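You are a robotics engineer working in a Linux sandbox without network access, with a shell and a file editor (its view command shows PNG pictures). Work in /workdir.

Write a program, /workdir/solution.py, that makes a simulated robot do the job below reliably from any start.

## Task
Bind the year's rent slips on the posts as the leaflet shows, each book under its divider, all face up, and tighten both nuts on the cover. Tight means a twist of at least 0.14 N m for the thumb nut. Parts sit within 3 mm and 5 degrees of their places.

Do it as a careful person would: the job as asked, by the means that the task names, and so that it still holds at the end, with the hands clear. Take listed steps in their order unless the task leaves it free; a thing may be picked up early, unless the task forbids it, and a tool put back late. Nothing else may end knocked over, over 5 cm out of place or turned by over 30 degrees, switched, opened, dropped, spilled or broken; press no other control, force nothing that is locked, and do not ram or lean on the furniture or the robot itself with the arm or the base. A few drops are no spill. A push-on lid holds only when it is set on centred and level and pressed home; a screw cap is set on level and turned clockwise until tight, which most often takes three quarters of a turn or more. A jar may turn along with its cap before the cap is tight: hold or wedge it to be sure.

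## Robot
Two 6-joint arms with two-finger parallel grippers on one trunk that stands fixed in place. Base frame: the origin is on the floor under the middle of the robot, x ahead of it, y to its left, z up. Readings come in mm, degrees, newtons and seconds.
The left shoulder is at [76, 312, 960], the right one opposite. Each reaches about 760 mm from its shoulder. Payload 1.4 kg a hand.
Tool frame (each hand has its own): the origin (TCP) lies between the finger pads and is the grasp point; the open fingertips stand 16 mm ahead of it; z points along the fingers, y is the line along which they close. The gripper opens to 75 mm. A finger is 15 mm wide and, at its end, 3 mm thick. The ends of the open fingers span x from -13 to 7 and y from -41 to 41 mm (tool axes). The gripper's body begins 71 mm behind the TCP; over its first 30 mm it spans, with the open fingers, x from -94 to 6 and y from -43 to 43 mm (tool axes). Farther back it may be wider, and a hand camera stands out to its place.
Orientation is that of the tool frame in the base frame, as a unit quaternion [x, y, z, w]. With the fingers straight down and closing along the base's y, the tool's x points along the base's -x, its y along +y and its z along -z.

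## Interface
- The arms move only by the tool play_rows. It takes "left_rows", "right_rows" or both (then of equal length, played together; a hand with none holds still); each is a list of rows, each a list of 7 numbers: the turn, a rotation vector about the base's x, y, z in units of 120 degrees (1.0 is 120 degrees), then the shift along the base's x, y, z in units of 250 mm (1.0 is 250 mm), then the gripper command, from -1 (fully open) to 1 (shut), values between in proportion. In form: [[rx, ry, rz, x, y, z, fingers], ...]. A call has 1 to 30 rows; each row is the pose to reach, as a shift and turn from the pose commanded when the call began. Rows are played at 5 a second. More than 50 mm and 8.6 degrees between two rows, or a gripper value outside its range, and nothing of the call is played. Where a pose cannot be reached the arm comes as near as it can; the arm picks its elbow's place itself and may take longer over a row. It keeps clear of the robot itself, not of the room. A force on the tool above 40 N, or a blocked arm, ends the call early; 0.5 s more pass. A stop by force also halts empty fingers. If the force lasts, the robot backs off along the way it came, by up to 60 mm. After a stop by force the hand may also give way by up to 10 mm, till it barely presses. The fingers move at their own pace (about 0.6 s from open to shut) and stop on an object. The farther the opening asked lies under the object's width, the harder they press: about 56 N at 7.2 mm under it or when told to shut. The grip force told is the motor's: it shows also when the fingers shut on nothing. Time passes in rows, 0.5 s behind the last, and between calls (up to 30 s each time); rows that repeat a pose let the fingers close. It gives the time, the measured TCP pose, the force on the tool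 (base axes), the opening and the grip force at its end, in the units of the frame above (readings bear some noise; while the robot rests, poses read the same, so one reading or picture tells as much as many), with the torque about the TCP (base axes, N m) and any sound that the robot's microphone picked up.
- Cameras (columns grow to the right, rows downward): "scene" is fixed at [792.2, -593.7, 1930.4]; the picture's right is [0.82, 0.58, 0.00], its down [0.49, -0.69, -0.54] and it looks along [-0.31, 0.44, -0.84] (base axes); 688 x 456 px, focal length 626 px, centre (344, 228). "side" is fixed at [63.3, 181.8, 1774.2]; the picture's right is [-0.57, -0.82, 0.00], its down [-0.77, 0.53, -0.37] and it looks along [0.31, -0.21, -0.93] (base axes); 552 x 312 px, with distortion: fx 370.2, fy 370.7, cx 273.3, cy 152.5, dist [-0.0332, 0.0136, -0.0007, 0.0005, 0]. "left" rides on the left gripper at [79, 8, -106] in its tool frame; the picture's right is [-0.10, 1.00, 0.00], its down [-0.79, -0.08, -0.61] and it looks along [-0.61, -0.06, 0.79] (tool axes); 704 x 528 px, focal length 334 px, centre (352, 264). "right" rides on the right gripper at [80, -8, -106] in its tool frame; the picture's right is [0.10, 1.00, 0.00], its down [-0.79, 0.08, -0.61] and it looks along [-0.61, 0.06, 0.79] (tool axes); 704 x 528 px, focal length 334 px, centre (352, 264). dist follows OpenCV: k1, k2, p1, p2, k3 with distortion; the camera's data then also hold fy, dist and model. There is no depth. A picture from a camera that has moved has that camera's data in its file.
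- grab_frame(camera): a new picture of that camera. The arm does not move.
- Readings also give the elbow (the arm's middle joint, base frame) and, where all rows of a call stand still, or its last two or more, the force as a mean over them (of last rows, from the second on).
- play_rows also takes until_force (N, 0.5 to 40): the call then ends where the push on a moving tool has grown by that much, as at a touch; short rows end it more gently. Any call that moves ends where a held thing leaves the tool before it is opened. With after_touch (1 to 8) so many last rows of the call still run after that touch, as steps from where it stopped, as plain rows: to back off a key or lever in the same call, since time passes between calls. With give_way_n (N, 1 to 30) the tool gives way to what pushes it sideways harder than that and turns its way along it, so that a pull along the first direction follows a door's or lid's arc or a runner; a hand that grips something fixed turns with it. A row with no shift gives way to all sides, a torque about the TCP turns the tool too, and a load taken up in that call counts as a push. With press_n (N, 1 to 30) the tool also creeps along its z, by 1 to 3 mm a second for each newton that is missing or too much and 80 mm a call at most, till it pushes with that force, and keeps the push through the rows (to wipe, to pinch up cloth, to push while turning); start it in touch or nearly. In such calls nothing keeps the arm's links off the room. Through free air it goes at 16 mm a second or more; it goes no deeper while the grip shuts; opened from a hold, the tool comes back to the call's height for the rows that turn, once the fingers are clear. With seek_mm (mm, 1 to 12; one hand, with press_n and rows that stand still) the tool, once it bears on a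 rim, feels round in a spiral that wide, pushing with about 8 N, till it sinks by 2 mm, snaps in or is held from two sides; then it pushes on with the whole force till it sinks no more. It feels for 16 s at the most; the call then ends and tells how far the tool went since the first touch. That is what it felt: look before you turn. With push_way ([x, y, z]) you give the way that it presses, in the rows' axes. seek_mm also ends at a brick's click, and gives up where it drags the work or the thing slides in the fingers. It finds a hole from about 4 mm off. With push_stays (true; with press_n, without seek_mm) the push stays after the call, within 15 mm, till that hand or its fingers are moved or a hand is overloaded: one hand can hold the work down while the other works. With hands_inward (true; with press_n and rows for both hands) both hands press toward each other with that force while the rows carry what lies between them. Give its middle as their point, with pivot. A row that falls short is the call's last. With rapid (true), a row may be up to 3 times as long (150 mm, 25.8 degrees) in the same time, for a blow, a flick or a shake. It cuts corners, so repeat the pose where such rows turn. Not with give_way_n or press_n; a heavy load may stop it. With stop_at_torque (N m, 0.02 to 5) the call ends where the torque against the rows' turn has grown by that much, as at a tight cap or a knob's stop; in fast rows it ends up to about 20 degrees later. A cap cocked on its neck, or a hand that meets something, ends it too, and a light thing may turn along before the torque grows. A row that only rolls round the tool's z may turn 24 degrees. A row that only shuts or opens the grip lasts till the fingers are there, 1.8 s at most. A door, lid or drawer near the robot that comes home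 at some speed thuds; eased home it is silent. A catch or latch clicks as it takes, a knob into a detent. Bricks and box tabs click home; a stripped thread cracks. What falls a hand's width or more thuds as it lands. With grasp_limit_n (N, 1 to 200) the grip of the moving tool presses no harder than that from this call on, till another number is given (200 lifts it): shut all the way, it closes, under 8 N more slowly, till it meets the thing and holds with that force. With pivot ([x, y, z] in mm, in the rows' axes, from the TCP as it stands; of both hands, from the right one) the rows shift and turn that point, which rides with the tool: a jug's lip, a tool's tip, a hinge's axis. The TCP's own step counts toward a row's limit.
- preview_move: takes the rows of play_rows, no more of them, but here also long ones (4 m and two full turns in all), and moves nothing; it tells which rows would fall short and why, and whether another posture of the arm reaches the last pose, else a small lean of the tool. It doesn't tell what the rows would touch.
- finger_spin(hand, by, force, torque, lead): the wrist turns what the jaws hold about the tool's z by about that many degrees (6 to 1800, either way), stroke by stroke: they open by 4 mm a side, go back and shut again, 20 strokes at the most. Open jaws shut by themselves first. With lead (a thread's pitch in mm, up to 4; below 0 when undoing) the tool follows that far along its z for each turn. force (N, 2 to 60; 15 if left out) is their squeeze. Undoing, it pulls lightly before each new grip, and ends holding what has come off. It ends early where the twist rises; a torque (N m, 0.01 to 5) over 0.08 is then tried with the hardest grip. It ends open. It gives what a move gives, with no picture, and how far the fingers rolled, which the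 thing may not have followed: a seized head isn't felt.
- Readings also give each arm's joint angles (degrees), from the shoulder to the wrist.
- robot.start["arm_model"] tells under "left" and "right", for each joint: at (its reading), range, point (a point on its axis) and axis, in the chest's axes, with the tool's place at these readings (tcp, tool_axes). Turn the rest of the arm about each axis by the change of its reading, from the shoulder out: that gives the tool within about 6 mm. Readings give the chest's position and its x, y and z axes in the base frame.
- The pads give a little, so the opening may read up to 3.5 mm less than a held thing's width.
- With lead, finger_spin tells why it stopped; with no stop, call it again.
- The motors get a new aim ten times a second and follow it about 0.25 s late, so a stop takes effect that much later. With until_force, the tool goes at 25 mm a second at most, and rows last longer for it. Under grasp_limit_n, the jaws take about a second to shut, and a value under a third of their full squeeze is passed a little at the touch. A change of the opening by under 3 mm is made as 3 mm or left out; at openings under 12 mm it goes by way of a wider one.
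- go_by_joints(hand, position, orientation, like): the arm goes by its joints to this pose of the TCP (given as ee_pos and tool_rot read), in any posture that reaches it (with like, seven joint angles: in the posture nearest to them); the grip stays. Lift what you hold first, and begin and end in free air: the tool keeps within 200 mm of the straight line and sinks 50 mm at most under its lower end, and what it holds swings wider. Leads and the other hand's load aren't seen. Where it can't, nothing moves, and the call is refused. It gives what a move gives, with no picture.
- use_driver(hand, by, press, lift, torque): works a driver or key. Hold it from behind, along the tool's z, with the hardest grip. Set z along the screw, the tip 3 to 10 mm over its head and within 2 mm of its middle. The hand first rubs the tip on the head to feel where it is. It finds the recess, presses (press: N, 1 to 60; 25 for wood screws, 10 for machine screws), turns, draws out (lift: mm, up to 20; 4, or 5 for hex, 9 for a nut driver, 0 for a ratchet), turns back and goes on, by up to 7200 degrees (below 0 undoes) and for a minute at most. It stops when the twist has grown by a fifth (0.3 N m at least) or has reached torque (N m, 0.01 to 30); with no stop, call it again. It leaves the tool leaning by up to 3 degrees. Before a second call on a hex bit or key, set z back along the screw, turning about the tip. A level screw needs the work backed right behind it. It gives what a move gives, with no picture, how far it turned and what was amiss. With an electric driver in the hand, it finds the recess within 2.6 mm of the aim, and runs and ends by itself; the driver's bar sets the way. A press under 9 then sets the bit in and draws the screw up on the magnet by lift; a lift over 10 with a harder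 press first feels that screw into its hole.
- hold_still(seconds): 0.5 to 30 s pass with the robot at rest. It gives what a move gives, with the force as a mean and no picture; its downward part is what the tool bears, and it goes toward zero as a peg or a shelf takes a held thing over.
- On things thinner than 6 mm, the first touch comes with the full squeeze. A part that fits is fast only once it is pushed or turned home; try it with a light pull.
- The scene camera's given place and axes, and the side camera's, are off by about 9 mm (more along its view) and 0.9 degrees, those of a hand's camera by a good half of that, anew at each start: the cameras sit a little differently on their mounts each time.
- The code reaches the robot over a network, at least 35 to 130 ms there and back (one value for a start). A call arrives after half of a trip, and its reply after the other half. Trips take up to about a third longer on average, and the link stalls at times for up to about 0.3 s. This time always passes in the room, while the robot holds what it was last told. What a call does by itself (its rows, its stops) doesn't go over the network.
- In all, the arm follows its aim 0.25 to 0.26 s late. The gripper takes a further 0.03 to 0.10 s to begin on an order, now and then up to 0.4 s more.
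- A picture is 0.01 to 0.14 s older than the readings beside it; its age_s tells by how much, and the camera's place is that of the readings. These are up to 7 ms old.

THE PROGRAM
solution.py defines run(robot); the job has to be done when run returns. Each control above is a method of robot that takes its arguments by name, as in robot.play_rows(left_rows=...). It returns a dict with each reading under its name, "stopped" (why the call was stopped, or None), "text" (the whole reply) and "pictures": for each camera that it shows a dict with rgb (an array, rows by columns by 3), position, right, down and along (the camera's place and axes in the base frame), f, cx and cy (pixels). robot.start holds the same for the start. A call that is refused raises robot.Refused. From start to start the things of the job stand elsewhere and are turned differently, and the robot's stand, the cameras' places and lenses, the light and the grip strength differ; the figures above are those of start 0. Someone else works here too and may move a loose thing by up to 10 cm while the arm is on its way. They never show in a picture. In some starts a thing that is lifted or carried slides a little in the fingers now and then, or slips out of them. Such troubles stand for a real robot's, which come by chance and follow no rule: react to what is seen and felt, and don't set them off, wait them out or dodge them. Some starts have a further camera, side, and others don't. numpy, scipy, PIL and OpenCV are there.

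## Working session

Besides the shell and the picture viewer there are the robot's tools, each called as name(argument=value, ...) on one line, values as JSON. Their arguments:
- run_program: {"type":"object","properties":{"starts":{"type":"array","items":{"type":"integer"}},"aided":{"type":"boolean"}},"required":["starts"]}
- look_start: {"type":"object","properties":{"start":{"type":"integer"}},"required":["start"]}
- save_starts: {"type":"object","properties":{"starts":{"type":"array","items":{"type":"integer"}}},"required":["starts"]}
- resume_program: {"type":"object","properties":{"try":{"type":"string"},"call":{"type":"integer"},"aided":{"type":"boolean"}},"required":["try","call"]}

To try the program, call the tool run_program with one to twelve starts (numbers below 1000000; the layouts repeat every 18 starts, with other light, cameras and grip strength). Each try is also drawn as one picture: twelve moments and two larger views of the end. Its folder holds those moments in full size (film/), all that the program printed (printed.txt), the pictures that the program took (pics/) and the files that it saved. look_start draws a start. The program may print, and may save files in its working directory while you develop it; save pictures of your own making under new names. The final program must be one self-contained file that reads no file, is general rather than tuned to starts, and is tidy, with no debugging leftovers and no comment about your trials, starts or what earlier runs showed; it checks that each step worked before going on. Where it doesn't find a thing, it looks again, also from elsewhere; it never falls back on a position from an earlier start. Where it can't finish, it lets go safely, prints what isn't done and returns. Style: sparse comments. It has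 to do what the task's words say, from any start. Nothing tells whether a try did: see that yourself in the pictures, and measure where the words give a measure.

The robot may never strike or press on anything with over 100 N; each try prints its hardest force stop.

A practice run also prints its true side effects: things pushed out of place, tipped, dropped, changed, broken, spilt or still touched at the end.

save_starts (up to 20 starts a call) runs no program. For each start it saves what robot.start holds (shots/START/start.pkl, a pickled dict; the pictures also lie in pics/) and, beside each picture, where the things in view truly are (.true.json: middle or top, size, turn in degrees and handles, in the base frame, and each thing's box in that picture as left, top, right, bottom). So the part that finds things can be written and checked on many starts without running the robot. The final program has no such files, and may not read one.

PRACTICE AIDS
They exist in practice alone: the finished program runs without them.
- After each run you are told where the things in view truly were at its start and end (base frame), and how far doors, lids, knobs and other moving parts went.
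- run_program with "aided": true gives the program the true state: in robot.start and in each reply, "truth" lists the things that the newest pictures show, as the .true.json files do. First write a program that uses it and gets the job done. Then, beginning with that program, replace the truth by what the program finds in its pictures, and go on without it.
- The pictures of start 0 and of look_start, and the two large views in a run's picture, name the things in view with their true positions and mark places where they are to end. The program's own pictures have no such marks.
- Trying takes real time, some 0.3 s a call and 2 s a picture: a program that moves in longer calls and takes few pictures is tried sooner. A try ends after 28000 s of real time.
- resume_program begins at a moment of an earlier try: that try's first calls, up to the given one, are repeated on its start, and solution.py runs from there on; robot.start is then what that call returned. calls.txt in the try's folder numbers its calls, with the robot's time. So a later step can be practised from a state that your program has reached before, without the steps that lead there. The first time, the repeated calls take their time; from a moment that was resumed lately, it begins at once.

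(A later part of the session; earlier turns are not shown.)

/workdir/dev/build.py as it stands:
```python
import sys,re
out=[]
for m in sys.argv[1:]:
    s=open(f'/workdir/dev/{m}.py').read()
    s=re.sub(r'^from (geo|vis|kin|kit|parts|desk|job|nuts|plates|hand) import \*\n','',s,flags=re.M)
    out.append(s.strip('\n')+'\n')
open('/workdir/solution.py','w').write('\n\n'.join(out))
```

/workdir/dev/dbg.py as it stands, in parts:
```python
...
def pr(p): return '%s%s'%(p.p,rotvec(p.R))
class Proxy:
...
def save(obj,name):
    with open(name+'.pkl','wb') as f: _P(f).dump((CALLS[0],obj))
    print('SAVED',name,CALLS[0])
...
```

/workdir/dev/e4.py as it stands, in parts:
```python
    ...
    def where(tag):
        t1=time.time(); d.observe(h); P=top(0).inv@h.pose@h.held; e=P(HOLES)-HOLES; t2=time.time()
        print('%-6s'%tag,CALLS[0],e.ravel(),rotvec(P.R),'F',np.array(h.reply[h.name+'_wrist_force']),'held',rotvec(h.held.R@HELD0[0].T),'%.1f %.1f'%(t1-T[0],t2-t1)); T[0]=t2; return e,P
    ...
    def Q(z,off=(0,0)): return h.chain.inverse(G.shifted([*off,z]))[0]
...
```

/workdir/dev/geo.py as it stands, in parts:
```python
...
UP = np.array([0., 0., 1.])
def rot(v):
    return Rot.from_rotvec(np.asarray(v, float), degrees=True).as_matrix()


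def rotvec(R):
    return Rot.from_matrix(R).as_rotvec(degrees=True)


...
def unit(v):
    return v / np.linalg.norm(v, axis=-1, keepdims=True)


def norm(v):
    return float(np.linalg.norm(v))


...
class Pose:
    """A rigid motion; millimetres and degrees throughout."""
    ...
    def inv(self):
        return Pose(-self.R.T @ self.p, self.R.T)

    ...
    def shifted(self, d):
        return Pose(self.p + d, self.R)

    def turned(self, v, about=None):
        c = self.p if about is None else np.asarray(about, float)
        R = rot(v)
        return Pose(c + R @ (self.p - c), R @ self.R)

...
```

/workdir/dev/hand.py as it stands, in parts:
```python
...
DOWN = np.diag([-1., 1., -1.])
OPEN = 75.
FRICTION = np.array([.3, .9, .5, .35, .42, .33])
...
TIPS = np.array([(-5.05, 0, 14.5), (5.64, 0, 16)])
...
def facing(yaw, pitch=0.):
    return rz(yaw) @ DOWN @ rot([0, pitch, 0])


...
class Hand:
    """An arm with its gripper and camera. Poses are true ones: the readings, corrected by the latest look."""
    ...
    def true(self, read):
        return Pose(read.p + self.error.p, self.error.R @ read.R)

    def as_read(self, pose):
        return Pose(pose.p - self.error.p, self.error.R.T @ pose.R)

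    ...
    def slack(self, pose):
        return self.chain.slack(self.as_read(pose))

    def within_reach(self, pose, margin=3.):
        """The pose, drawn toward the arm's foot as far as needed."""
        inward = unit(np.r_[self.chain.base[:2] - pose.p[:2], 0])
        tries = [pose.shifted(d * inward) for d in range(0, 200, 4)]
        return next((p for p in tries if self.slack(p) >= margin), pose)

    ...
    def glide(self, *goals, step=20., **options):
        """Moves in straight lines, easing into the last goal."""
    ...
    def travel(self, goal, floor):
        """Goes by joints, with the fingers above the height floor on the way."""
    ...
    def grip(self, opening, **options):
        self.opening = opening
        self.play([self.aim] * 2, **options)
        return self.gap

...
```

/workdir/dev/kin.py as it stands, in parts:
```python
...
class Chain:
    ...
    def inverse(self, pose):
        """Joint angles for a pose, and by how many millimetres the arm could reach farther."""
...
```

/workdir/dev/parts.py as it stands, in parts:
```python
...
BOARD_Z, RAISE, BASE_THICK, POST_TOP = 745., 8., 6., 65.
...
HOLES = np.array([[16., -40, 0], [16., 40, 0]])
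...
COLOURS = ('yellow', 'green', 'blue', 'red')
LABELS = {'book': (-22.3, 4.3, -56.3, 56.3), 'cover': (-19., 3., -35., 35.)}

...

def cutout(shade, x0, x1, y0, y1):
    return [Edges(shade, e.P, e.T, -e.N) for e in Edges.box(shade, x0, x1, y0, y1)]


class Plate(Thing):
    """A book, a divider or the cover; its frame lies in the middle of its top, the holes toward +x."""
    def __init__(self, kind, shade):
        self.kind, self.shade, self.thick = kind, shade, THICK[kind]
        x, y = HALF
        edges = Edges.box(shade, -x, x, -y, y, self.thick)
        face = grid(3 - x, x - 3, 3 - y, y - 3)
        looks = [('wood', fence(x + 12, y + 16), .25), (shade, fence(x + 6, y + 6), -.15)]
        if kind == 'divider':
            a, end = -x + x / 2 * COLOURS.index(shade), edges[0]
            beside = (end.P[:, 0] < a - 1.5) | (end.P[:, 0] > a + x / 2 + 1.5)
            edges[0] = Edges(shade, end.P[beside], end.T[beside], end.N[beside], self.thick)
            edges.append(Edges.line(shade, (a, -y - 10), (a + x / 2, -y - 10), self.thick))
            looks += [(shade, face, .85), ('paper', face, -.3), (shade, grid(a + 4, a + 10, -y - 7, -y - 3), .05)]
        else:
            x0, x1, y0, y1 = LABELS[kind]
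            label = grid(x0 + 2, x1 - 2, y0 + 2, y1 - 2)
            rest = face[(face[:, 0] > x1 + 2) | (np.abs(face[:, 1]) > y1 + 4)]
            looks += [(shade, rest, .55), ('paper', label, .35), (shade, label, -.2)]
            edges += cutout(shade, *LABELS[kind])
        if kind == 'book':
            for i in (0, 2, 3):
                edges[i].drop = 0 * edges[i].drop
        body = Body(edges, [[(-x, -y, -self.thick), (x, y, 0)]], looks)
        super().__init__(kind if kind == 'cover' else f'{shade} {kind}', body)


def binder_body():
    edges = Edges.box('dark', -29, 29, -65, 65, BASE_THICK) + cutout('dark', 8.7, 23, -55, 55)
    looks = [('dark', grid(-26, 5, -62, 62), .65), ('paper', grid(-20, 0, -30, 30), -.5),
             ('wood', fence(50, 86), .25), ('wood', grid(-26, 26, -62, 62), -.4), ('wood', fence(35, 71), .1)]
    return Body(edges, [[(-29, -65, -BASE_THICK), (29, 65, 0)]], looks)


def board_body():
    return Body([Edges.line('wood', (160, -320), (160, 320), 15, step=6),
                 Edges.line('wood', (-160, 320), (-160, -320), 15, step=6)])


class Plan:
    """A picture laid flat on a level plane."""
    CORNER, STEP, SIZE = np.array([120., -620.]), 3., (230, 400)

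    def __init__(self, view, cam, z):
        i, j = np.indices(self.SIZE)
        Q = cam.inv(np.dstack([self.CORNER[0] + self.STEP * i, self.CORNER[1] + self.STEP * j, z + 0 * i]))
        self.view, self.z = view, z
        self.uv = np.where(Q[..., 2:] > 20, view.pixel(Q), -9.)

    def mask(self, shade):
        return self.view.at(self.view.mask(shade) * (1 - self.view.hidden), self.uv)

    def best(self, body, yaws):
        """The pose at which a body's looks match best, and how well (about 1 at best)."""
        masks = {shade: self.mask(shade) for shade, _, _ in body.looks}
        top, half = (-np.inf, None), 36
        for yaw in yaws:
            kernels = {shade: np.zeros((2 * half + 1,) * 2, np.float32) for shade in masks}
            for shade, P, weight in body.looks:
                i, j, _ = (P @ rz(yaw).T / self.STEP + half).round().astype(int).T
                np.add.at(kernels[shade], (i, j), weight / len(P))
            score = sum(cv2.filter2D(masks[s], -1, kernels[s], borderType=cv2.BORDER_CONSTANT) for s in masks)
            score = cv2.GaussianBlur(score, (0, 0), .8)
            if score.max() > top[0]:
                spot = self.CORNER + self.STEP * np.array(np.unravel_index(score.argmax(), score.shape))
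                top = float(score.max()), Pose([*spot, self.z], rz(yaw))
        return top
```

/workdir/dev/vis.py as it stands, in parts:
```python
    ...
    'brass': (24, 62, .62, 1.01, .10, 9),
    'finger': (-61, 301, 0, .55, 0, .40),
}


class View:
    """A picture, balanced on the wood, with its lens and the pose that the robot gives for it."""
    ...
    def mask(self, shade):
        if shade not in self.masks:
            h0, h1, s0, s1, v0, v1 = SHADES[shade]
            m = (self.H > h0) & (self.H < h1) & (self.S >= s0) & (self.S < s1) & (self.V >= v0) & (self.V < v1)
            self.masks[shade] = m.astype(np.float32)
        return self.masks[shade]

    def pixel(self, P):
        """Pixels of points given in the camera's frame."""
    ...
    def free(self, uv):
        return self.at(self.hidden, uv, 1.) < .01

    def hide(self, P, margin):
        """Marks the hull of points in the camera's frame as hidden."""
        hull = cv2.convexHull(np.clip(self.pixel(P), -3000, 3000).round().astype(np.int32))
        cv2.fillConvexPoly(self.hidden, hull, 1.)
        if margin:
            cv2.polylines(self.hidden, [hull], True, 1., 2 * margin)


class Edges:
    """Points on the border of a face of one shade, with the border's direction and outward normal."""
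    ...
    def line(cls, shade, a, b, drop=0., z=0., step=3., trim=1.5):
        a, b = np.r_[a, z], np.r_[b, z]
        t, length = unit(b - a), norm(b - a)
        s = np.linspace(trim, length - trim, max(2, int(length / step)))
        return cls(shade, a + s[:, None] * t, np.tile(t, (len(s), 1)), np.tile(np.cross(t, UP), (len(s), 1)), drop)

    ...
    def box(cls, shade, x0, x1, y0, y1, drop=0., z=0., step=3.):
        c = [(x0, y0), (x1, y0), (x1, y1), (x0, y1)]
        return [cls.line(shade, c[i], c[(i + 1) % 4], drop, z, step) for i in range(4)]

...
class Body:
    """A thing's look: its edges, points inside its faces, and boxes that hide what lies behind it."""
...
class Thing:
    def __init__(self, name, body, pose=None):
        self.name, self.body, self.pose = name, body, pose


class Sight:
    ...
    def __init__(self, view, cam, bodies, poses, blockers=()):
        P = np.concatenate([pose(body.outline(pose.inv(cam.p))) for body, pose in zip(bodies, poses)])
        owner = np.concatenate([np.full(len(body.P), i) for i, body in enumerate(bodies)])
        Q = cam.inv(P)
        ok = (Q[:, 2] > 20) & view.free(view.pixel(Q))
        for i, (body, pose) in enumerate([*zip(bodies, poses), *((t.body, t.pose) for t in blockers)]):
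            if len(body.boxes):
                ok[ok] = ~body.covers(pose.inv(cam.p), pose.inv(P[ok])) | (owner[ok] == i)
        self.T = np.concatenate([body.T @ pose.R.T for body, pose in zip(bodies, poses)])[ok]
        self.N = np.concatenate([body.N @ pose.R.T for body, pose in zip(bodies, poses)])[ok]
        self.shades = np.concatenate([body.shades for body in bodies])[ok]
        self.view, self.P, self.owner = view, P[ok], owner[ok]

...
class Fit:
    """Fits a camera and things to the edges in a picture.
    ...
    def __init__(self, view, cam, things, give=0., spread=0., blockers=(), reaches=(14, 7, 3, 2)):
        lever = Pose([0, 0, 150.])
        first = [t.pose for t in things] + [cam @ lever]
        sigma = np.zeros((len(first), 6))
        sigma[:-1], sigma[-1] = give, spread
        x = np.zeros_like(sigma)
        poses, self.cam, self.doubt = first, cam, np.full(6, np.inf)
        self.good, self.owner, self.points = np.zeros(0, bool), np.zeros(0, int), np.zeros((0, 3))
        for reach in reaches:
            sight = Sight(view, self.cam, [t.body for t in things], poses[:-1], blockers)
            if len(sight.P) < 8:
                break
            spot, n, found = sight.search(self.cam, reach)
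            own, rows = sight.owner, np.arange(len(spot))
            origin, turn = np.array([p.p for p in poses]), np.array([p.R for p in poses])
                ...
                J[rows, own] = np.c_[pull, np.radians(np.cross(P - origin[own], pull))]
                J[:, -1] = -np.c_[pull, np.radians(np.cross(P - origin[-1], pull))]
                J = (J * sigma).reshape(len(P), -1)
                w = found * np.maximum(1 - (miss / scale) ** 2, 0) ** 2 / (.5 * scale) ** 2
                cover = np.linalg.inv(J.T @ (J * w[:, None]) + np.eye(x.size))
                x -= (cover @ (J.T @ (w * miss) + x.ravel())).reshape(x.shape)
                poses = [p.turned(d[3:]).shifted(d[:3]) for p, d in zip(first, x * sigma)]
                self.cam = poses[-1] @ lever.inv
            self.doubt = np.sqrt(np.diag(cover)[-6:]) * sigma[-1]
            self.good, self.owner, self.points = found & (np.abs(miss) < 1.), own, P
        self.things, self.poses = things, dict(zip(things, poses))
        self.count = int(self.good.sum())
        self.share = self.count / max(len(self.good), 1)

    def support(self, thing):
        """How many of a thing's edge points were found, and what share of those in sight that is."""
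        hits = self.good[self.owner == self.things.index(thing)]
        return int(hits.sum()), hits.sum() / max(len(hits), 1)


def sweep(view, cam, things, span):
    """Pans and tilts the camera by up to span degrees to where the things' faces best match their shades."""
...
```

View /workdir/pics/a.png

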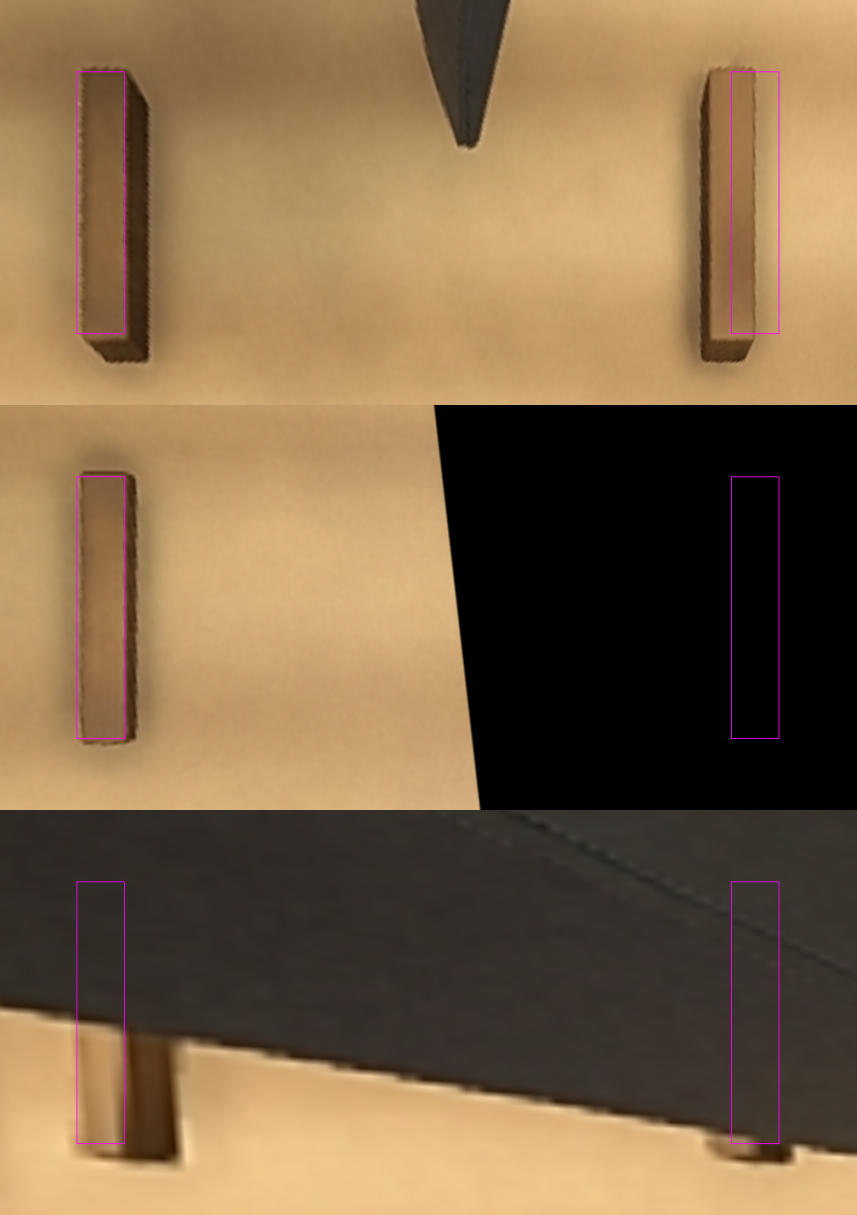

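```bash
cd /workdir; python3 - <<'E'
s=open('dev/vis.py').read()
s=s.replace("""    'finger': (-61, 301, 0, .55, 0, .40),
""","""    'finger': (-61, 301, 0, .55, 0, .40),
    'rib': (10, 42, .3, 1.01, .05, 9),
""")
s=s.replace("""            self.masks[shade] = m.astype""","""            if shade == 'rib':
                m &= self.V < .82 * cv2.morphologyEx(self.V, cv2.MORPH_CLOSE, np.ones((45, 45)))
            self.masks[shade] = m.astype""")
s=s.replace("""    def __init__(self, name, body, pose=None):
        self.name, self.body, self.pose = name, body, pose
""","""    \"\"\"A body at a pose that is known to about give millimetres.\"\"\"

    def __init__(self, name, body, pose=None, give=8.):
        self.name, self.body, self.pose, self.give = name, body, pose, give
""")
s=s.replace("""        ok = (Q[:, 2] > 20) & view.free(view.pixel(Q))
""","""        steep = np.concatenate([np.abs(unit(cam.p - pose(body.P)) @ pose.R[:, 2]) for body, pose in zip(bodies, poses)])
        ok = (Q[:, 2] > 20) & (steep > .25) & view.free(view.pixel(Q))
""")
s=s.replace("poses, self.cam, self.doubt = first, cam, np.full(6, np.inf)","poses, self.cam, doubt = first, cam, sigma")
s=s.replace("self.doubt = np.sqrt(np.diag(cover)[-6:]) * sigma[-1]","doubt = np.sqrt(np.diag(cover)).reshape(x.shape) * sigma")
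s=s.replace("self.things, self.poses = things, dict(zip(things, poses))","self.things, self.poses, self.doubts = things, dict(zip(things, poses)), dict(zip(things, doubt))\n        self.doubt = doubt[-1]")
s=s.replace("""def cutout""","""def cutout""")
open('dev/vis.py','w').write(s)
s=open('dev/parts.py').read()
s=s.replace("(-22.3, 4.3, -56.3, 56.3), 'cover': (-19., 3., -35., 35.)","(-22.3, 4.3, -55.6, 55.6), 'cover': (-19.3, 3.3, -35., 35.)")
s=s.replace("Edges.box(shade, x0, x1, y0, y1)]","Edges.box(shade, x0, x1, y0, y1, z=.35)]")
s=s.replace("""class Plan:""","""def rest_body():
    return Body([e for y in (-53, 53) for e in Edges.box('rib', -23, 23, y - 4, y + 4, RAISE)])


class Plan:""")
open('dev/parts.py','w').write(s)
E
cat > dev/desk.py <<'E'
from hand import *

FLAT = np.array([1., 1., 0, 0, 0, .4])
CLEAR = BOARD_Z + POST_TOP + 42


class Unfinished(Exception):
    pass


class Desk:
    """What is known of the board and the things on it, kept up to date from the pictures."""

    def __init__(self, robot):
        self.robot = robot
        self.hands = [Hand(robot, name) for name in ('left', 'right')]
        self.plates = [Plate(kind, c) for c in COLOURS for kind in ('book', 'divider')] + [Plate('cover', 'dark')]
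        self.binder, self.board = Thing('binder', binder_body()), Thing('board', board_body())
        self.rests, self.stack, self.working = [], [], None

    @property
    def marks(self):
        unseen = [h.load for h in self.hands] + self.stack[:-1]
        return [t for t in (self.binder, self.board, *self.plates, *self.rests) if t.pose is not None and t not in unseen]

    def use(self, hand):
        """Moves the other hand out of the way."""
        if self.working not in (None, hand):
            self.park(self.working)
        self.working = hand

    def park(self, hand):
        hand.opening = OPEN
        hand.travel(hand.true(Pose([260, np.sign(hand.chain.base[1]) * 460, 950], DOWN)), CLEAR + 20)

    def overview(self, pic):
        """Finds what is still missing in a fixed camera's picture."""
        view = View(pic)
        plan = Plan(view, view.given, BOARD_Z + 12)
        missing = [t for t in (self.binder, *self.plates) if t.pose is None]
        for thing in missing:
            score, pose = plan.best(thing.body, range(-8, 9, 4))
            if score > .7:
                thing.pose = pose
                pose.p[2] = BOARD_Z + (BASE_THICK if thing is self.binder else RAISE + thing.thick)
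        if self.binder.pose is not None and self.board.pose is None:
            self.board.pose = self.binder.pose @ Pose([-8, 0, -BASE_THICK])
        marks = self.marks
        fit = Fit(view, view.given, marks, 8 * FLAT, (9, 9, 9, .9, .9, .9), reaches=(5, 3, 2))
        for thing in marks:
            thing.pose = fit.poses[thing]
        self.binder.give = 0.

    def weigh_load(self, hand, view):
        """Finds how the load sits in the hand, and hides it in the view."""
        load = Thing('load', hand.load.body, hand.pose @ hand.held)
        fits = []
        for reaches in ((3, 2, 2), (7, 3, 2), (24, 12, 6, 3, 2)):
            if not fits or fits[-1].share < .9:
                fits.append(Fit(view, hand.camera, [load], (3, 3, 3, 5, 5, 3), reaches=reaches))
        fit = self.inhand = max(fits, key=lambda f: f.count)
        hand.held = hand.pose.inv @ fit.poses[load]
        view.hide((hand.mount.inv @ hand.held)(hand.load.corners), 4)
        return fit.share > .6

    def observe(self, hand, loose=(), span=0):
        """Looks with a hand's camera: finds how its load sits, where the hand truly is, and where loose things lie."""
        view = self.view = hand.look()
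        self.inhand = None
        if hand.load is not None:
            self.weigh_load(hand, view)
        marks = self.marks
        gives = [FLAT * (max(t.give, 6.) if t in loose else t.give) for t in marks]
        for span in (span, 12):
            cam = sweep(view, hand.camera, marks, span) if span else hand.camera
            spread = (25, 25, 10, 5, 5, 4) if span else (5, 5, 5, 1.5, 1.5, 1.5)
            reaches = (24, 14, 7, 3, 2) if span else (12, 6, 3, 2)
            fit = self.fit = Fit(view, cam, marks, gives, spread, self.stack[:-1], reaches)
            if fit.count > 40 and fit.share > .5:
                break
        else:
            return None
        hand.correct(fit.cam)
        for thing in marks:
            count, share = fit.support(thing)
            give = (fit.doubts[thing][[0, 1, 5]] / FLAT[[0, 1, 5]]).max() + .0012 * norm(thing.pose.p - fit.cam.p)
            if count > 15 and share > .5 and (thing in loose or give < .8 * thing.give or thing is self.board and thing.give > 1):
                thing.pose, thing.give = fit.poses[thing], min(give, 1.) if thing is self.board else give
        return fit
E
python3 - <<'E'
s=open('/workdir/dev/parts.py').read()
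s=s.replace("""        body = Body(edges, [[(-x""","""        ends = (-y - 10 * (kind == 'divider'), y)
        self.corners = np.array([(a, b, c) for a in (-x, x) for b in ends for c in (0, -self.thick)])
        body = Body(edges, [[(-x""")
open('/workdir/dev/parts.py','w').write(s)
E
cat > dev/plates.py <<'E'
from desk import *

PLATE_GRIP = 35
DEPTH = {'book': 8., 'divider': 7., 'cover': 8.}


def plate_grasp(plate, flip, pitch, lean, along):
    """The tool's pose in a plate's frame, the fingers across its width."""
    R = rot([0, -lean, 0]) @ facing(flip, pitch)
    tips = TIPS @ R.T
    floor = RAISE + plate.thick - 1.5 - 33 * np.sin(np.radians(abs(lean)))
    depth = min(DEPTH[plate.kind] + 10 * np.sin(np.radians(abs(lean))), floor)
    return Pose([0, along - tips[:, 1].mean(), -depth - tips[:, 2].min()], R).shifted([-tips[:, 0].mean(), 0, 0])


def choose_grasp(desk, plate):
    """The hand and grasp that reach both the plate and the posts most easily."""
    seat, best = desk.binder.pose @ Pose([0, 0, plate.thick]), (np.inf, None, None)
    for lean in range(0, 12, 2):
        for pitch in range(-25, 16, 5):
            for along in (0, -14, 14):
                effort = 5 * lean + .4 * abs(pitch + 5) + .3 * abs(along)
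                for hand in desk.hands:
                    for flip in (90, -90):
                        if effort >= best[0]:
                            continue
                        grasp = plate_grasp(plate, flip, pitch, lean, along)
                        spots = [(seat @ grasp).shifted(85 * UP), seat @ grasp, plate.pose @ grasp,
                                 (plate.pose @ grasp).shifted(25 * UP)]
                        if all(hand.slack(p) > 3 for p in spots):
                            spare = [hand.chain.inverse(hand.as_read(p))[1] for p in spots]
                            cost = effort + 700 / spare[0] + 150 / spare[2] + 3 * (hand is not desk.working)
                            best = min(best, (cost, hand, grasp), key=lambda b: b[0])
    return best[1:]


def pick_plate(desk, hand, plate, grasp):
    desk.use(hand)
    hand.opening = OPEN
    hand.travel(hand.within_reach((plate.pose @ grasp).shifted(70 * UP)), CLEAR)
    fit = desk.observe(hand, [plate], span=6)
    if not fit or fit.support(plate)[1] < .55:
        return False
    hand.opening = 68
    hand.glide((plate.pose @ grasp).shifted(22 * UP), step=12)
    desk.observe(hand, [plate])
    for _ in range(4):
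        hand.glide(plate.pose @ grasp, step=5)
        fit = desk.observe(hand, [plate])
        off = (plate.pose.inv @ hand.pose).p - grasp.p
        log('pick', plate.name, off, fit and fit.support(plate))
        if abs(off[0]) < 4 and abs(off[1]) < 5 and off[2] < 2:
            break
    hand.grip(0, grasp_limit_n=PLATE_GRIP)
    rest = Thing('rest', rest_body(), Pose([*plate.pose.p[:2], BOARD_Z + RAISE], desk.binder.pose.R), 3.)
    desk.rests.append(rest)
    hand.load, hand.held = plate, hand.pose.inv @ plate.pose
    hand.held.p[1] = 0
    hand.glide(hand.within_reach(hand.pose.shifted(25 * UP)), step=8)
    desk.observe(hand)
    return True


class Descent:
    """Lowers a load along one line, always in the same way, so that what a look finds can be corrected.

    Heights are those of the load over the pose entry.
    """

    def __init__(self, desk, hand, entry, spots):
        self.desk, self.hand, self.entry, self.spots = desk, hand, entry, spots
        self.line = hand.as_read(entry @ hand.held.inv)
        self.lead = FRICTION * np.where(self.q(-5) > self.q(5) - .02, 1, -1)
        self.z = (entry.inv @ hand.pose @ hand.held).p[2]

    def q(self, z):
        return self.hand.chain.inverse(self.line.shifted(z * UP))[0]

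    def approach(self, z):
        back = self.q(20) - self.lead - .6 * np.sign(self.lead)
        way = [self.q(h) + self.lead for h in np.r_[19, np.linspace(15, z, 6)]]
        self.hand.run([self.q(max(self.z, 16)), back, back, self.q(21), *way])
        self.z = z

    def to(self, z, step=2.):
        """Goes on to height z; tells how far the hand stays above its aim."""
        lead = self.lead if z < self.z else self.lead * [1, -1, -1, -1, 1, 1]
        self.hand.run([self.q(h) + lead for h in np.linspace(self.z, z, int(abs(z - self.z) / step) + 2)[1:]])
        self.z = z
        return self.hand.read.p[2] - self.line.p[2] - z

    def look(self):
        """How far the load's holes are from the entry."""
        self.desk.observe(self.hand)
        self.off = self.entry.inv @ self.hand.pose @ self.hand.held
        self.miss = self.off(self.spots) - self.spots
        log('z', round(self.z), self.miss.ravel(), rotvec(self.off.R))
        return self.miss

    def correct(self, gain, toward=(0, 0)):
        centre = self.hand.as_read(self.hand.pose @ self.hand.held @ Pose(self.spots.mean(0))).p - self.z * UP
        miss = self.miss.mean(0) - [*toward, self.z]
        if self.miss[:, 2].min() < 1.5:
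            miss[2] = 0
        self.line = self.line.turned(-gain * rotvec(self.off.R), centre).shifted(-gain * self.entry.R @ miss * [1, 1, .6])


def thread_plate(desk, hand, plate):
    """Threads the held plate on the posts and lowers it on the stack."""
    entry = desk.binder.pose @ Pose([0, 0, POST_TOP - BASE_THICK + plate.thick])
    hand.travel(hand.within_reach(entry.shifted(28 * UP) @ hand.held.inv), CLEAR)
    desk.observe(hand, span=3)
    way = Descent(desk, hand, entry, HOLES)
    toward = np.zeros(2)
    for attempt in range(14):
        way.approach(5)
        miss = way.look()
        if np.linalg.norm(miss[:, :2] - toward, axis=1).max() < 1.:
            way.to(way.z - miss[:, 2].max() - 7)
            if way.look()[:, 2].max() < -1.5:
                break
            way.to(10, 4)
        way.correct(1. if attempt == 0 else .7, toward)
    else:
        return False
    rest = sum(p.thick for p in desk.stack) + BASE_THICK - POST_TOP
    tips = (hand.held.inv(TIPS + [0, 27, 0])[:, 2].min(), hand.held.inv(TIPS - [0, 27, 0])[:, 2].min())
    stop = rest + max(-min(tips) - plate.thick, 0) + 1.5
    for _ in range(5):
        goal = way.z - way.miss[:, 2].mean() + stop
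        while way.z > goal:
            lag = way.to(max(way.z - 16, goal), 2.5)
            log('lag', round(lag, 1), hand.reply[hand.name + '_wrist_force'])
            if lag > 9:
                break
        if way.look()[:, 2].mean() < stop + 3.5:
            break
        if lag > 9:
            way.to(way.z + lag + 3)
            way.line = way.line.shifted(-2 * unit(way.miss.mean(0) * [1, 1, 0]))
            way.look()
    hand.grip(68)
    hand.load, plate.pose, plate.give = None, entry @ Pose([0, 0, rest]), 1.
    desk.stack.append(plate)
    hand.glide(hand.within_reach(Pose([*hand.pose.p[:2], CLEAR + 10], hand.pose.R)), step=15)
    fit = desk.observe(hand, [plate])
    log('placed', plate.name, fit and fit.support(plate), pr(desk.binder.pose.inv @ plate.pose))
    return bool(fit) and fit.support(plate)[1] > .6
E
cat >> dev/dbg.py <<'E'
def log(*a): print(CALLS[0],*['%.2f'%x if isinstance(x,float) else '(%d %.2f)'%x if isinstance(x,tuple) else x for x in a])
E
cat > dev/e5.py <<'E'
def run(robot):
    robot=Proxy(robot)
    d=Desk(robot); d.overview(robot.start['pictures']['scene'])
    for h in d.hands: d.park(h)
    if any(p.pose is None for p in d.plates): d.overview(robot.grab_frame(camera='scene')['pictures']['scene'])
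    B=d.binder.pose
    for h,flip in zip(d.hands[::-1],(90,-90)):
        d.use(h); h.travel(h.within_reach(B@Pose([0,0,150],facing(flip,0))),CLEAR+20); d.observe(h,span=12); d.observe(h); d.hands[0].error.p=h.error.p.copy()
    for plate in d.plates:
        h,g=choose_grasp(d,plate); log(plate.name,h and h.name,h and pr(g)); HELD0[0]=g.inv.R
        if not pick_plate(d,h,plate,g): return
        if not thread_plate(d,h,plate): return
        save(d,'after%d'%len(d.stack))
    d.park(h); save(d,'stacked')
E
python3 dev/build.py geo kin vis parts hand desk plates dbg e5; python3 -c "import solution"
```

```text
(no output)
```

run_program(starts=[6,0])

```text
start 6: the program ran to its end; ended at 343 s after 256 calls; force stops 0; side effects: none; picture: runs/012_start6/film.png
truly, at the start (base frame, mm): yellow slip book middle [537.0, 175.0, 757.0], turned -88.0 degrees; yellow divider middle [321.0, -300.0, 754.0], turned -91.0 degrees; green slip book middle [321.0, 19.0, 757.0], turned -92.0 degrees; green divider middle [537.0, -300.0, 754.0], turned -88.0 degrees; blue slip book middle [321.0, -139.0, 757.0], turned -89.0 degrees; blue divider middle [429.0, 170.0, 754.0], turned -92.0 degrees; red slip book middle [429.0, -295.0, 757.0], turned -91.0 degrees; red divider middle [321.0, 170.0, 754.0], turned -89.0 degrees; binder cover middle [541.0, 10.0, 755.0], turned -90.0 degrees; thumb nut middle [377.0, -112.0, 751.0], turned -21.0 degrees; thumb nut middle [560.0, -121.0, 751.0], turned -173.0 degrees; post binder middle [437.0, -60.0, 777.0], turned -90.0 degrees; binder work board middle [429.0, -60.0, 741.0], turned -90.0 degrees
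truly, at the end (base frame, mm): yellow slip book middle [438.0, -60.0, 755.0], turned -90.0 degrees; yellow divider middle [437.0, -66.0, 760.0], turned -90.0 degrees; green slip book middle [437.0, -61.0, 766.0], turned -90.0 degrees; green divider middle [438.0, -65.0, 771.0], turned -90.0 degrees; blue slip book middle [438.0, -61.0, 776.0], turned -90.0 degrees; blue divider middle [438.0, -65.0, 782.0], turned -90.0 degrees; red slip book middle [438.0, -61.0, 787.0], turned -90.0 degrees; red divider middle [438.0, -65.0, 793.0], turned -90.0 degrees; binder cover middle [437.0, -60.0, 797.0], turned -90.0 degrees; thumb nut middle [377.0, -112.0, 751.0], turned -21.0 degrees; thumb nut middle [560.0, -121.0, 751.0], turned -173.0 degrees
69 err=[12.5  2.5 -9.5][-2.8 -0.3  0. ] held 1.00 [-4.1  0.   9.3][-0.  -0.1 -0. ]
  see220 n=457 sh=0.96 err=[ 6.  7. -3.][-1.9  0.7  0.2] held 0.98 [-4.1  0.   9.3][-0.  -0.2 -0. ]
  see222 n=405 sh=0.91 err=[ 7.8  4.5 -1.7][-1.8  0.6 -0.1] held 1.00 [-4.1  0.   9.3][-0.1 -0.2  0. ]
222 z 5 [-0.  -2.9  4.7  0.5 -2.9  4.6] [-0.1  0.  -0.4]
  see224 n=410 sh=0.92 err=[ 7.8  4.1 -1.9][-1.8  0.6 -0.1] held 1.00 [-4.1  0.   9.3][-0.1 -0.2  0. ]
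224 z 5 [ 0.6 -1.   4.4  0.4 -1.   4.3] [-0.1  0.3  0.1]
  see226 n=403 sh=0.92 err=[ 7.9  4.2 -1.6][-1.8  0.6 -0.1] held 1.00 [-4.1  0.   9.3][-0.  -0.2  0. ]
226 z 5 [ 0.1  0.4  5.4 -0.1  0.4  5.3] [-0.1  0.1  0.1]
  see228 n=378 sh=0.90 err=[ 8.1  4.  -1.8][-1.8  0.6 -0.1] held 0.95 [-4.1  0.   9.3][-0.1 -0.1  0. ]
228 z -7 [-0.2  0.2 -7.5 -0.4  0.2 -7.6] [-0.1  0.1  0.1]
229 lag -1.60 [0.5, -0.9, 1.8]
  see230 n=372 sh=0.89 err=[ 8.   3.9 -1.6][-1.9  0.6 -0.1] held 0.95 [-4.1  0.   9.3][-0.  -0.1  0. ]
230 z -9 [-0.6 -0.  -9.2 -0.7 -0.  -9.4] [-0.1  0.1  0.1]
  see233 n=560 sh=0.95 err=[ 7.3  4.4 -2.7][-1.9  0.7 -0. ] 
233 placed red divider (102 0.89) [-0.4 -1.5 44. ][ 0.   0.   0.1]
SAVED after8 233
233 cover right [  0.  -18.2   7.3][-119.3 -119.3  -15.7]
  see235 n=415 sh=0.92 err=[ 6.7  7.  -4.3][-1.4  1.1  0.2] 
  see237 n=330 sh=0.90 err=[ 6.3  6.9 -4.3][-1.5  1.2 -0. ] 
  see239 n=237 sh=0.84 err=[ 9.1  6.  -3.9][-1.4  1.4 -0.3] 
239 pick cover [-1.5 -0.6 -1.1] (159 0.88)
  see242 n=159 sh=0.86 err=[ 9.3  5.6 -5.9][-0.7  2.4 -0.5] held 0.91 [ 18.2   0.2   9. ][ 0.1  0.6  0.2]
  see244 n=224 sh=0.97 err=[ 5.8  7.7 -3.7][-1.5  1.   0.2] held 0.92 [ 18.2   0.2   9. ][ 0.1  0.6  0.2]
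  see246 n=204 sh=0.93 err=[ 7.2  5.3 -2.7][-1.4  0.9 -0. ] held 0.91 [ 18.2   0.2   9. ][ 0.1  0.6  0.2]
246 z 5 [-0.2 -2.9  3.   0.4 -2.9  2.4] [-0.4  0.3 -0.4]
  see248 n=200 sh=0.96 err=[ 7.5  5.5 -2.7][-1.4  0.9 -0. ] held 0.92 [ 18.2   0.2   9. ][ 0.1  0.6  0.2]
248 z 5 [-0.1 -0.   4.  -0.1 -0.   3.8] [-0.1  0.2  0. ]
  see250 n=169 sh=0.83 err=[ 7.8  5.4 -2.8][-1.4  1.  -0.1] held 0.95 [ 18.2   0.2   9. ][ 0.2  0.5  0.2]
250 z -6 [ 0.1  0.2 -6.4  0.   0.2 -6.5] [-0.1  0.1  0. ]
251 lag -2.00 [-0.4, -0.5, 1.2]
  see252 n=178 sh=0.88 err=[ 7.6  4.9 -2.7][-1.4  0.9  0. ] held 0.92 [ 18.2   0.2   9. ][ 0.2  0.6  0.2]
252 z -7 [-0.1 -0.5 -6.7 -0.2 -0.5 -6.8] [-0.1  0.   0.1]
  see255 n=378 sh=0.96 err=[ 7.2  5.6 -3.8][-1.4  1.1 -0.1] 
255 placed cover (173 0.96) [  0.1   0.2  49. ][ 0.  0.  0.]
SAVED after9 255
SAVED stacked 256

start 0: the program ran to its end; ended at 390 s after 272 calls; force stops 0; side effects: rent cover is still touched; picture: runs/012_start0/film.png
truly, at the start (base frame, mm): yellow slip book middle [537.0, 275.0, 757.0], turned -88.0 degrees; yellow divider middle [321.0, -200.0, 754.0], turned -91.0 degrees; green slip book middle [321.0, 119.0, 757.0], turned -92.0 degrees; green divider middle [537.0, -200.0, 754.0], turned -88.0 degrees; blue slip book middle [321.0, -39.0, 757.0], turned -89.0 degrees; blue divider middle [429.0, 270.0, 754.0], turned -92.0 degrees; red slip book middle [429.0, -195.0, 757.0], turned -91.0 degrees; red divider middle [321.0, 270.0, 754.0], turned -89.0 degrees; binder cover middle [541.0, 110.0, 755.0], turned -90.0 degrees; thumb nut middle [571.0, -93.0, 751.0], turned -5.0 degrees; thumb nut middle [391.0, -60.0, 751.0], turned 53.0 degrees
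truly, at the end (base frame, mm): yellow slip book middle [438.0, 40.0, 755.0], turned -90.0 degrees; yellow divider middle [438.0, 34.0, 760.0], turned -90.0 degrees; green slip book middle [437.0, 39.0, 766.0], turned -90.0 degrees; green divider middle [437.0, 35.0, 771.0], turned -90.0 degrees; blue slip book middle [438.0, 39.0, 777.0], turned -90.0 degrees; blue divider middle [437.0, 35.0, 782.0], turned -89.0 degrees; red slip book middle [437.0, 39.0, 788.0], turned -90.0 degrees; red divider middle [438.0, 35.0, 793.0], turned -90.0 degrees; binder cover middle [440.0, 39.0, 817.0], turned -90.0 degrees; thumb nut middle [571.0, -93.0, 751.0], turned -5.0 degrees; thumb nut middle [391.0, -60.0, 751.0], turned 53.0 degrees; post binder middle [437.0, 39.0, 777.0], turned -90.0 degrees; binder work board middle [429.0, 40.0, 741.0], turned -90.0 degrees; rent binder leaflet middle [725.0, -51.0, 863.0], turned -86.0 degrees
5 [-2.   0.1  4.8 -1.8  0.1  4.9] [ 0.1 -0.4 -0.2]
  see240 n=161 sh=0.87 err=[ -4.3 -22.6  -0.4][ 2.  -4.3  0.5] held 0.99 [ 4.4 -0.1  6.2][ 0.3 -0.   0.4]
240 z 5 [ 0.3 -0.5  4.1  0.4 -0.5  4.3] [ 0.1  0.3 -0.1]
  see242 n=164 sh=0.87 err=[ -5.8 -22.1   0.3][ 2.  -4.8  0.3] held 1.00 [ 4.4 -0.1  6.1][ 0.5 -0.1  0.4]
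242 z -6 [ 0.9 -1.2  1.   1.2 -1.2  0.9] [-0.1 -0.9 -0.2]
  see245 n=162 sh=0.89 err=[ -5.6 -22.2  -0.2][ 2.  -4.7  0.5] held 1.00 [ 4.3 -0.1  6.1][ 0.6 -0.1  0.4]
245 z 5 [-0.7  0.6  5.5 -1.1  0.6  5.7] [ 0.1  0.   0.3]
  see247 n=159 sh=0.87 err=[ -5.  -22.   -0.5][ 2.  -4.5  0.5] held 0.99 [ 4.3 -0.1  6.2][ 0.5 -0.1  0.4]
247 z 5 [ 0.1  0.2  4.  -0.2  0.2  4.3] [ 0.2  0.4  0.2]
  see249 n=160 sh=0.85 err=[ -4.7 -22.5   0.2][ 2.  -4.4  0.4] held 0.99 [ 4.4 -0.1  6.1][ 0.6 -0.1  0.4]
249 z -6 [ 2.3 -0.8  0.8  2.1 -0.8  0.7] [-0.1 -0.   0.1]
  see252 n=158 sh=0.86 err=[ -5.1 -22.5  -0.3][ 2.  -4.6  0.3] held 0.99 [ 4.4 -0.1  6.1][ 0.6 -0.1  0.4]
252 z 5 [-0.9  0.7  5.  -0.8  0.7  5.3] [ 0.2  0.1 -0.1]
  see254 n=166 sh=0.90 err=[ -4.7 -22.3  -0.4][ 2.  -4.4  0.6] held 1.00 [ 4.4 -0.1  6.1][ 0.6 -0.1  0.4]
254 z 5 [ 0.4  1.1  5.  -0.   1.1  5.1] [ 0.1  0.2  0.3]
  see256 n=160 sh=0.87 err=[ -5.1 -22.2  -0.2][ 2.  -4.6  0.4] held 1.00 [ 4.4 -0.1  6.1][ 0.6 -0.1  0.4]
256 z 5 [-0.6 -1.1  5.3 -0.4 -1.1  5.1] [-0.1 -0.  -0.1]
  see258 n=159 sh=0.86 err=[ -5.7 -22.2  -0.1][ 2.  -4.7  0.3] held 1.00 [ 4.3 -0.1  6.1][ 0.6 -0.1  0.4]
258 z 5 [-1.3 -0.6  4.2 -1.  -0.6  4.1] [-0.   0.  -0.2]
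  see260 n=161 sh=0.87 err=[ -4.1 -22.7  -0.6][ 2.  -4.1  0.4] held 0.99 [ 4.4 -0.1  6.1][ 0.6 -0.1  0.4]
260 z 5 [ 0.9  0.2  4.   1.   0.2  4.1] [ 0.1  0.5 -0.1]
  see262 n=162 sh=0.86 err=[ -5.1 -22.5   0.2][ 2.  -4.6  0.3] held 0.99 [ 4.4 -0.1  6. ][ 0.8 -0.2  0.4]
262 z -6 [ 1.6 -0.5  1.   1.9 -0.5  0.9] [-0.1 -0.7 -0.2]
  see265 n=163 sh=0.89 err=[ -5.5 -22.2  -0.4][ 2.  -4.7  0.4] held 1.00 [ 4.4 -0.1  6. ][ 0.8 -0.2  0.5]
265 z 5 [-0.9  2.1  4.6 -1.1  2.1  5. ] [ 0.3  0.2  0.2]
  see267 n=160 sh=0.86 err=[ -5.8 -22.2  -0.2][ 2.  -4.7  0.4] held 0.99 [ 4.3 -0.1  6. ][ 0.9 -0.2  0.5]
267 z 5 [-0.6 -0.5  6.2 -0.4 -0.5  6. ] [-0.1 -0.3 -0.2]
  see269 n=167 sh=0.88 err=[ -5.5 -22.    0.2][ 2.  -4.7  0.5] held 1.00 [ 4.4 -0.1  5.9][ 1.1 -0.5  0.5]
269 z -8 [ 1.6 -0.8  0.9  1.5 -0.8  0.8] [-0.1 -1.   0. ]
  see272 n=165 sh=0.90 err=[ -6.5 -22.4  -0.3][ 2.  -4.9  0.3] held 1.00 [ 4.4 -0.1  6. ][ 1.1 -0.5  0.5]
272 z 5 [-2.7  0.   4.8 -2.5  0.   5.3] [ 0.4  0.1 -0.1]
```

```bash
cd /workdir; grep -v see runs/012_start6/printed.txt | cut -c1-110 | head -70
```

```text
9 yellow book left [-0.   6.2  8.9][113.4 113.4 -25.1]
15 pick yellow book [-2.1  0.7 -2.5] (206 1.00)
22 z 5 [-1.5  1.4  1.7 -1.6  1.4  2.4] [ 0.5  0.6  0. ]
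24 z 5 [ 0.1  0.3  3.8 -0.   0.3  4. ] [ 0.1 -0.3  0.1]
26 z -6 [ 1.1 -0.7 -0.2  1.  -0.7 -0.3] [-0.1 -0.6  0.1]
29 z 5 [-0.8  0.9  4.6 -0.8  0.9  4.6] [ 0.   0.  -0.1]
31 z 5 [-0.3 -0.1  4.4 -0.3 -0.1  4.6] [ 0.1  0.1 -0. ]
33 z -7 [ 1.  -0.9  0.   1.  -0.9 -0.2] [-0.2 -0.3  0. ]
36 z 5 [-1.2  0.5  4.9 -1.3  0.5  5.1] [ 0.1  0.5  0.1]
38 z 5 [-0.2  0.2  4.5 -0.2  0.2  4.3] [-0.1 -0.   0. ]
40 z -7 [-0.3  0.4 -6.3 -0.4  0.4 -6.4] [-0.1 -0.   0. ]
41 lag -3.10 [-0.2, 0.0, 1.4]
42 lag -2.70 [-0.8, 0.7, 1.8]
43 lag -1.70 [-0.1, 0.3, 2.3]
44 z -51 [ -0.4   1.6 -50.8  -0.4   1.6 -51.1] [-0.2 -0.1  0. ]
47 placed yellow book (174 0.96) [ 0.4 -0.5  8. ][ 0.   0.  -0.4]
SAVED after1 47
47 yellow divider right [-0.  -1.   9.4][-124.7  124.7    5.4]
54 pick yellow divider [-2.5 -0.4 -1.4] (118 0.99)
61 z 5 [-1.6 -0.8  4.1 -1.7 -0.8  3.7] [-0.3  0.3  0.1]
63 z 5 [-0.3 -0.   3.6 -0.  -0.   3.5] [-0.   0.2 -0.2]
65 z -6 [-0.2  0.1 -5.9  0.1  0.1 -5.8] [ 0.   0.1 -0.2]
66 lag 8.60 [0.9, 1.0, 5.5]
67 lag 23.30 [1.7, 1.2, 11.5]
68 z -38 [  0.8   0.4 -12.2   1.1   0.4 -12.2] [-0.  -0.5 -0.2]
70 z -11 [  0.7   0.4 -10.    1.    0.4 -10.1] [-0.1 -0.5 -0.2]
71 lag 0.00 [0.4, -0.1, 0.9]
72 lag 0.20 [0.7, -0.1, 1.1]
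73 lag 1.00 [0.2, -0.7, 1.5]
74 z -44 [ -1.   -1.1 -42.8  -0.7  -1.1 -42.8] [ 0.  -0.8 -0.2]
77 placed yellow divider (110 0.92) [-0.6 -0.5 11. ][ 0.   0.  -0.1]
SAVED after2 77
77 green book right [-0.  -2.4  8.7][-122.   122.    10.7]
83 pick green book [-1.1 -1.2 -2.3] (210 1.00)
90 z 5 [ 0.1 -2.8  3.1  0.3 -2.8  3.2] [ 0.   0.2 -0.2]
92 z 5 [-0.6 -0.6  4.1 -0.5 -0.6  4.1] [ 0.   0.2 -0.1]
94 z -6 [-0.6 -0.2 -7.4 -0.4 -0.2 -7.3] [ 0.1  0.  -0.1]
95 lag -1.60 [0.7, 0.8, 1.4]
96 lag -1.20 [-0.4, 1.0, 1.0]
97 lag -1.60 [3.1, 1.0, 0.4]
98 z -42 [ -1.1  -1.2 -43.   -0.8  -1.2 -43.1] [-0.1  0.1 -0.2]
101 placed green book (198 0.94) [-0.7 -0.5 19. ][ 0.  0. -0.]
SAVED after3 101
101 green divider right [-0.  -1.   9.4][-124.7  124.7    5.4]
107 pick green divider [-2.6  0.5 -1.9] (118 1.00)
114 z 5 [-1.3 -0.8  3.7 -1.5 -0.8  3.3] [-0.3  0.2  0.2]
116 z 5 [ 0.1 -0.   3.8  0.4 -0.   3.9] [ 0.  -0.1 -0.2]
118 z -6 [ 0.2  0.1 -0.7  0.5  0.1 -0.4] [ 0.2 -0.2 -0.2]
121 z 5 [ 0.4  0.   4.8  0.4  0.   4.7] [-0.   0.1 -0. ]
123 z -7 [ 0.4 -0.3 -6.7  0.4 -0.3 -6.7] [-0.   0.1 -0.1]
124 lag -1.30 [-0.2, -1.4, 1.1]
125 lag -0.70 [0.8, -0.5, 1.3]
126 z -31 [  0.3  -0.3 -30.6   0.5  -0.3 -30.6] [ 0.   0.1 -0.1]
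129 placed green divider (111 0.94) [ 0.1 -0.2 22. ][ 0.  0. -0.]
SAVED after4 129
129 blue book right [-0.  -1.   8.4][-124.7  124.7    5.4]
135 pick blue book [-1.4 -0.7 -1.3] (210 1.00)
142 z 5 [-0.6 -3.3  2.7 -0.4 -3.3  2.5] [-0.2  0.3 -0.1]
144 z 5 [-0.1  0.5  5.4 -0.1  0.5  5.6] [ 0.2 -0.1  0. ]
146 z -8 [-0.3  0.3 -8.6 -0.5  0.3 -8.6] [-0.   0.2  0.1]
147 lag -1.80 [-3.0, -1.7, 1.5]
148 lag -2.30 [0.7, 0.6, 1.3]
149 z -32 [ -0.2  -0.1 -33.1  -0.2  -0.1 -33. ] [ 0.1 -0.   0. ]
152 placed blue book (202 0.96) [-0.4 -0.6 30. ][ 0.   0.  -0.4]
SAVED after5 152
152 blue divider left [-0.   6.2  9.9][113.4 113.4 -25.1]
159 pick blue divider [-2.5  0.5 -1.8] (117 1.00)
166 z 5 [-1.3  2.   2.5 -1.7  2.   3.1] [ 0.4  0.5  0.3]
168 z 5 [-0.3 -0.3  4.4 -0.3 -0.3  4.5] [ 0.1 -0.3 -0.1]
170 z -7 [ 0.5 -0.9 -0.8  0.5 -0.9 -0.7] [ 0.1 -0.3 -0. ]
```

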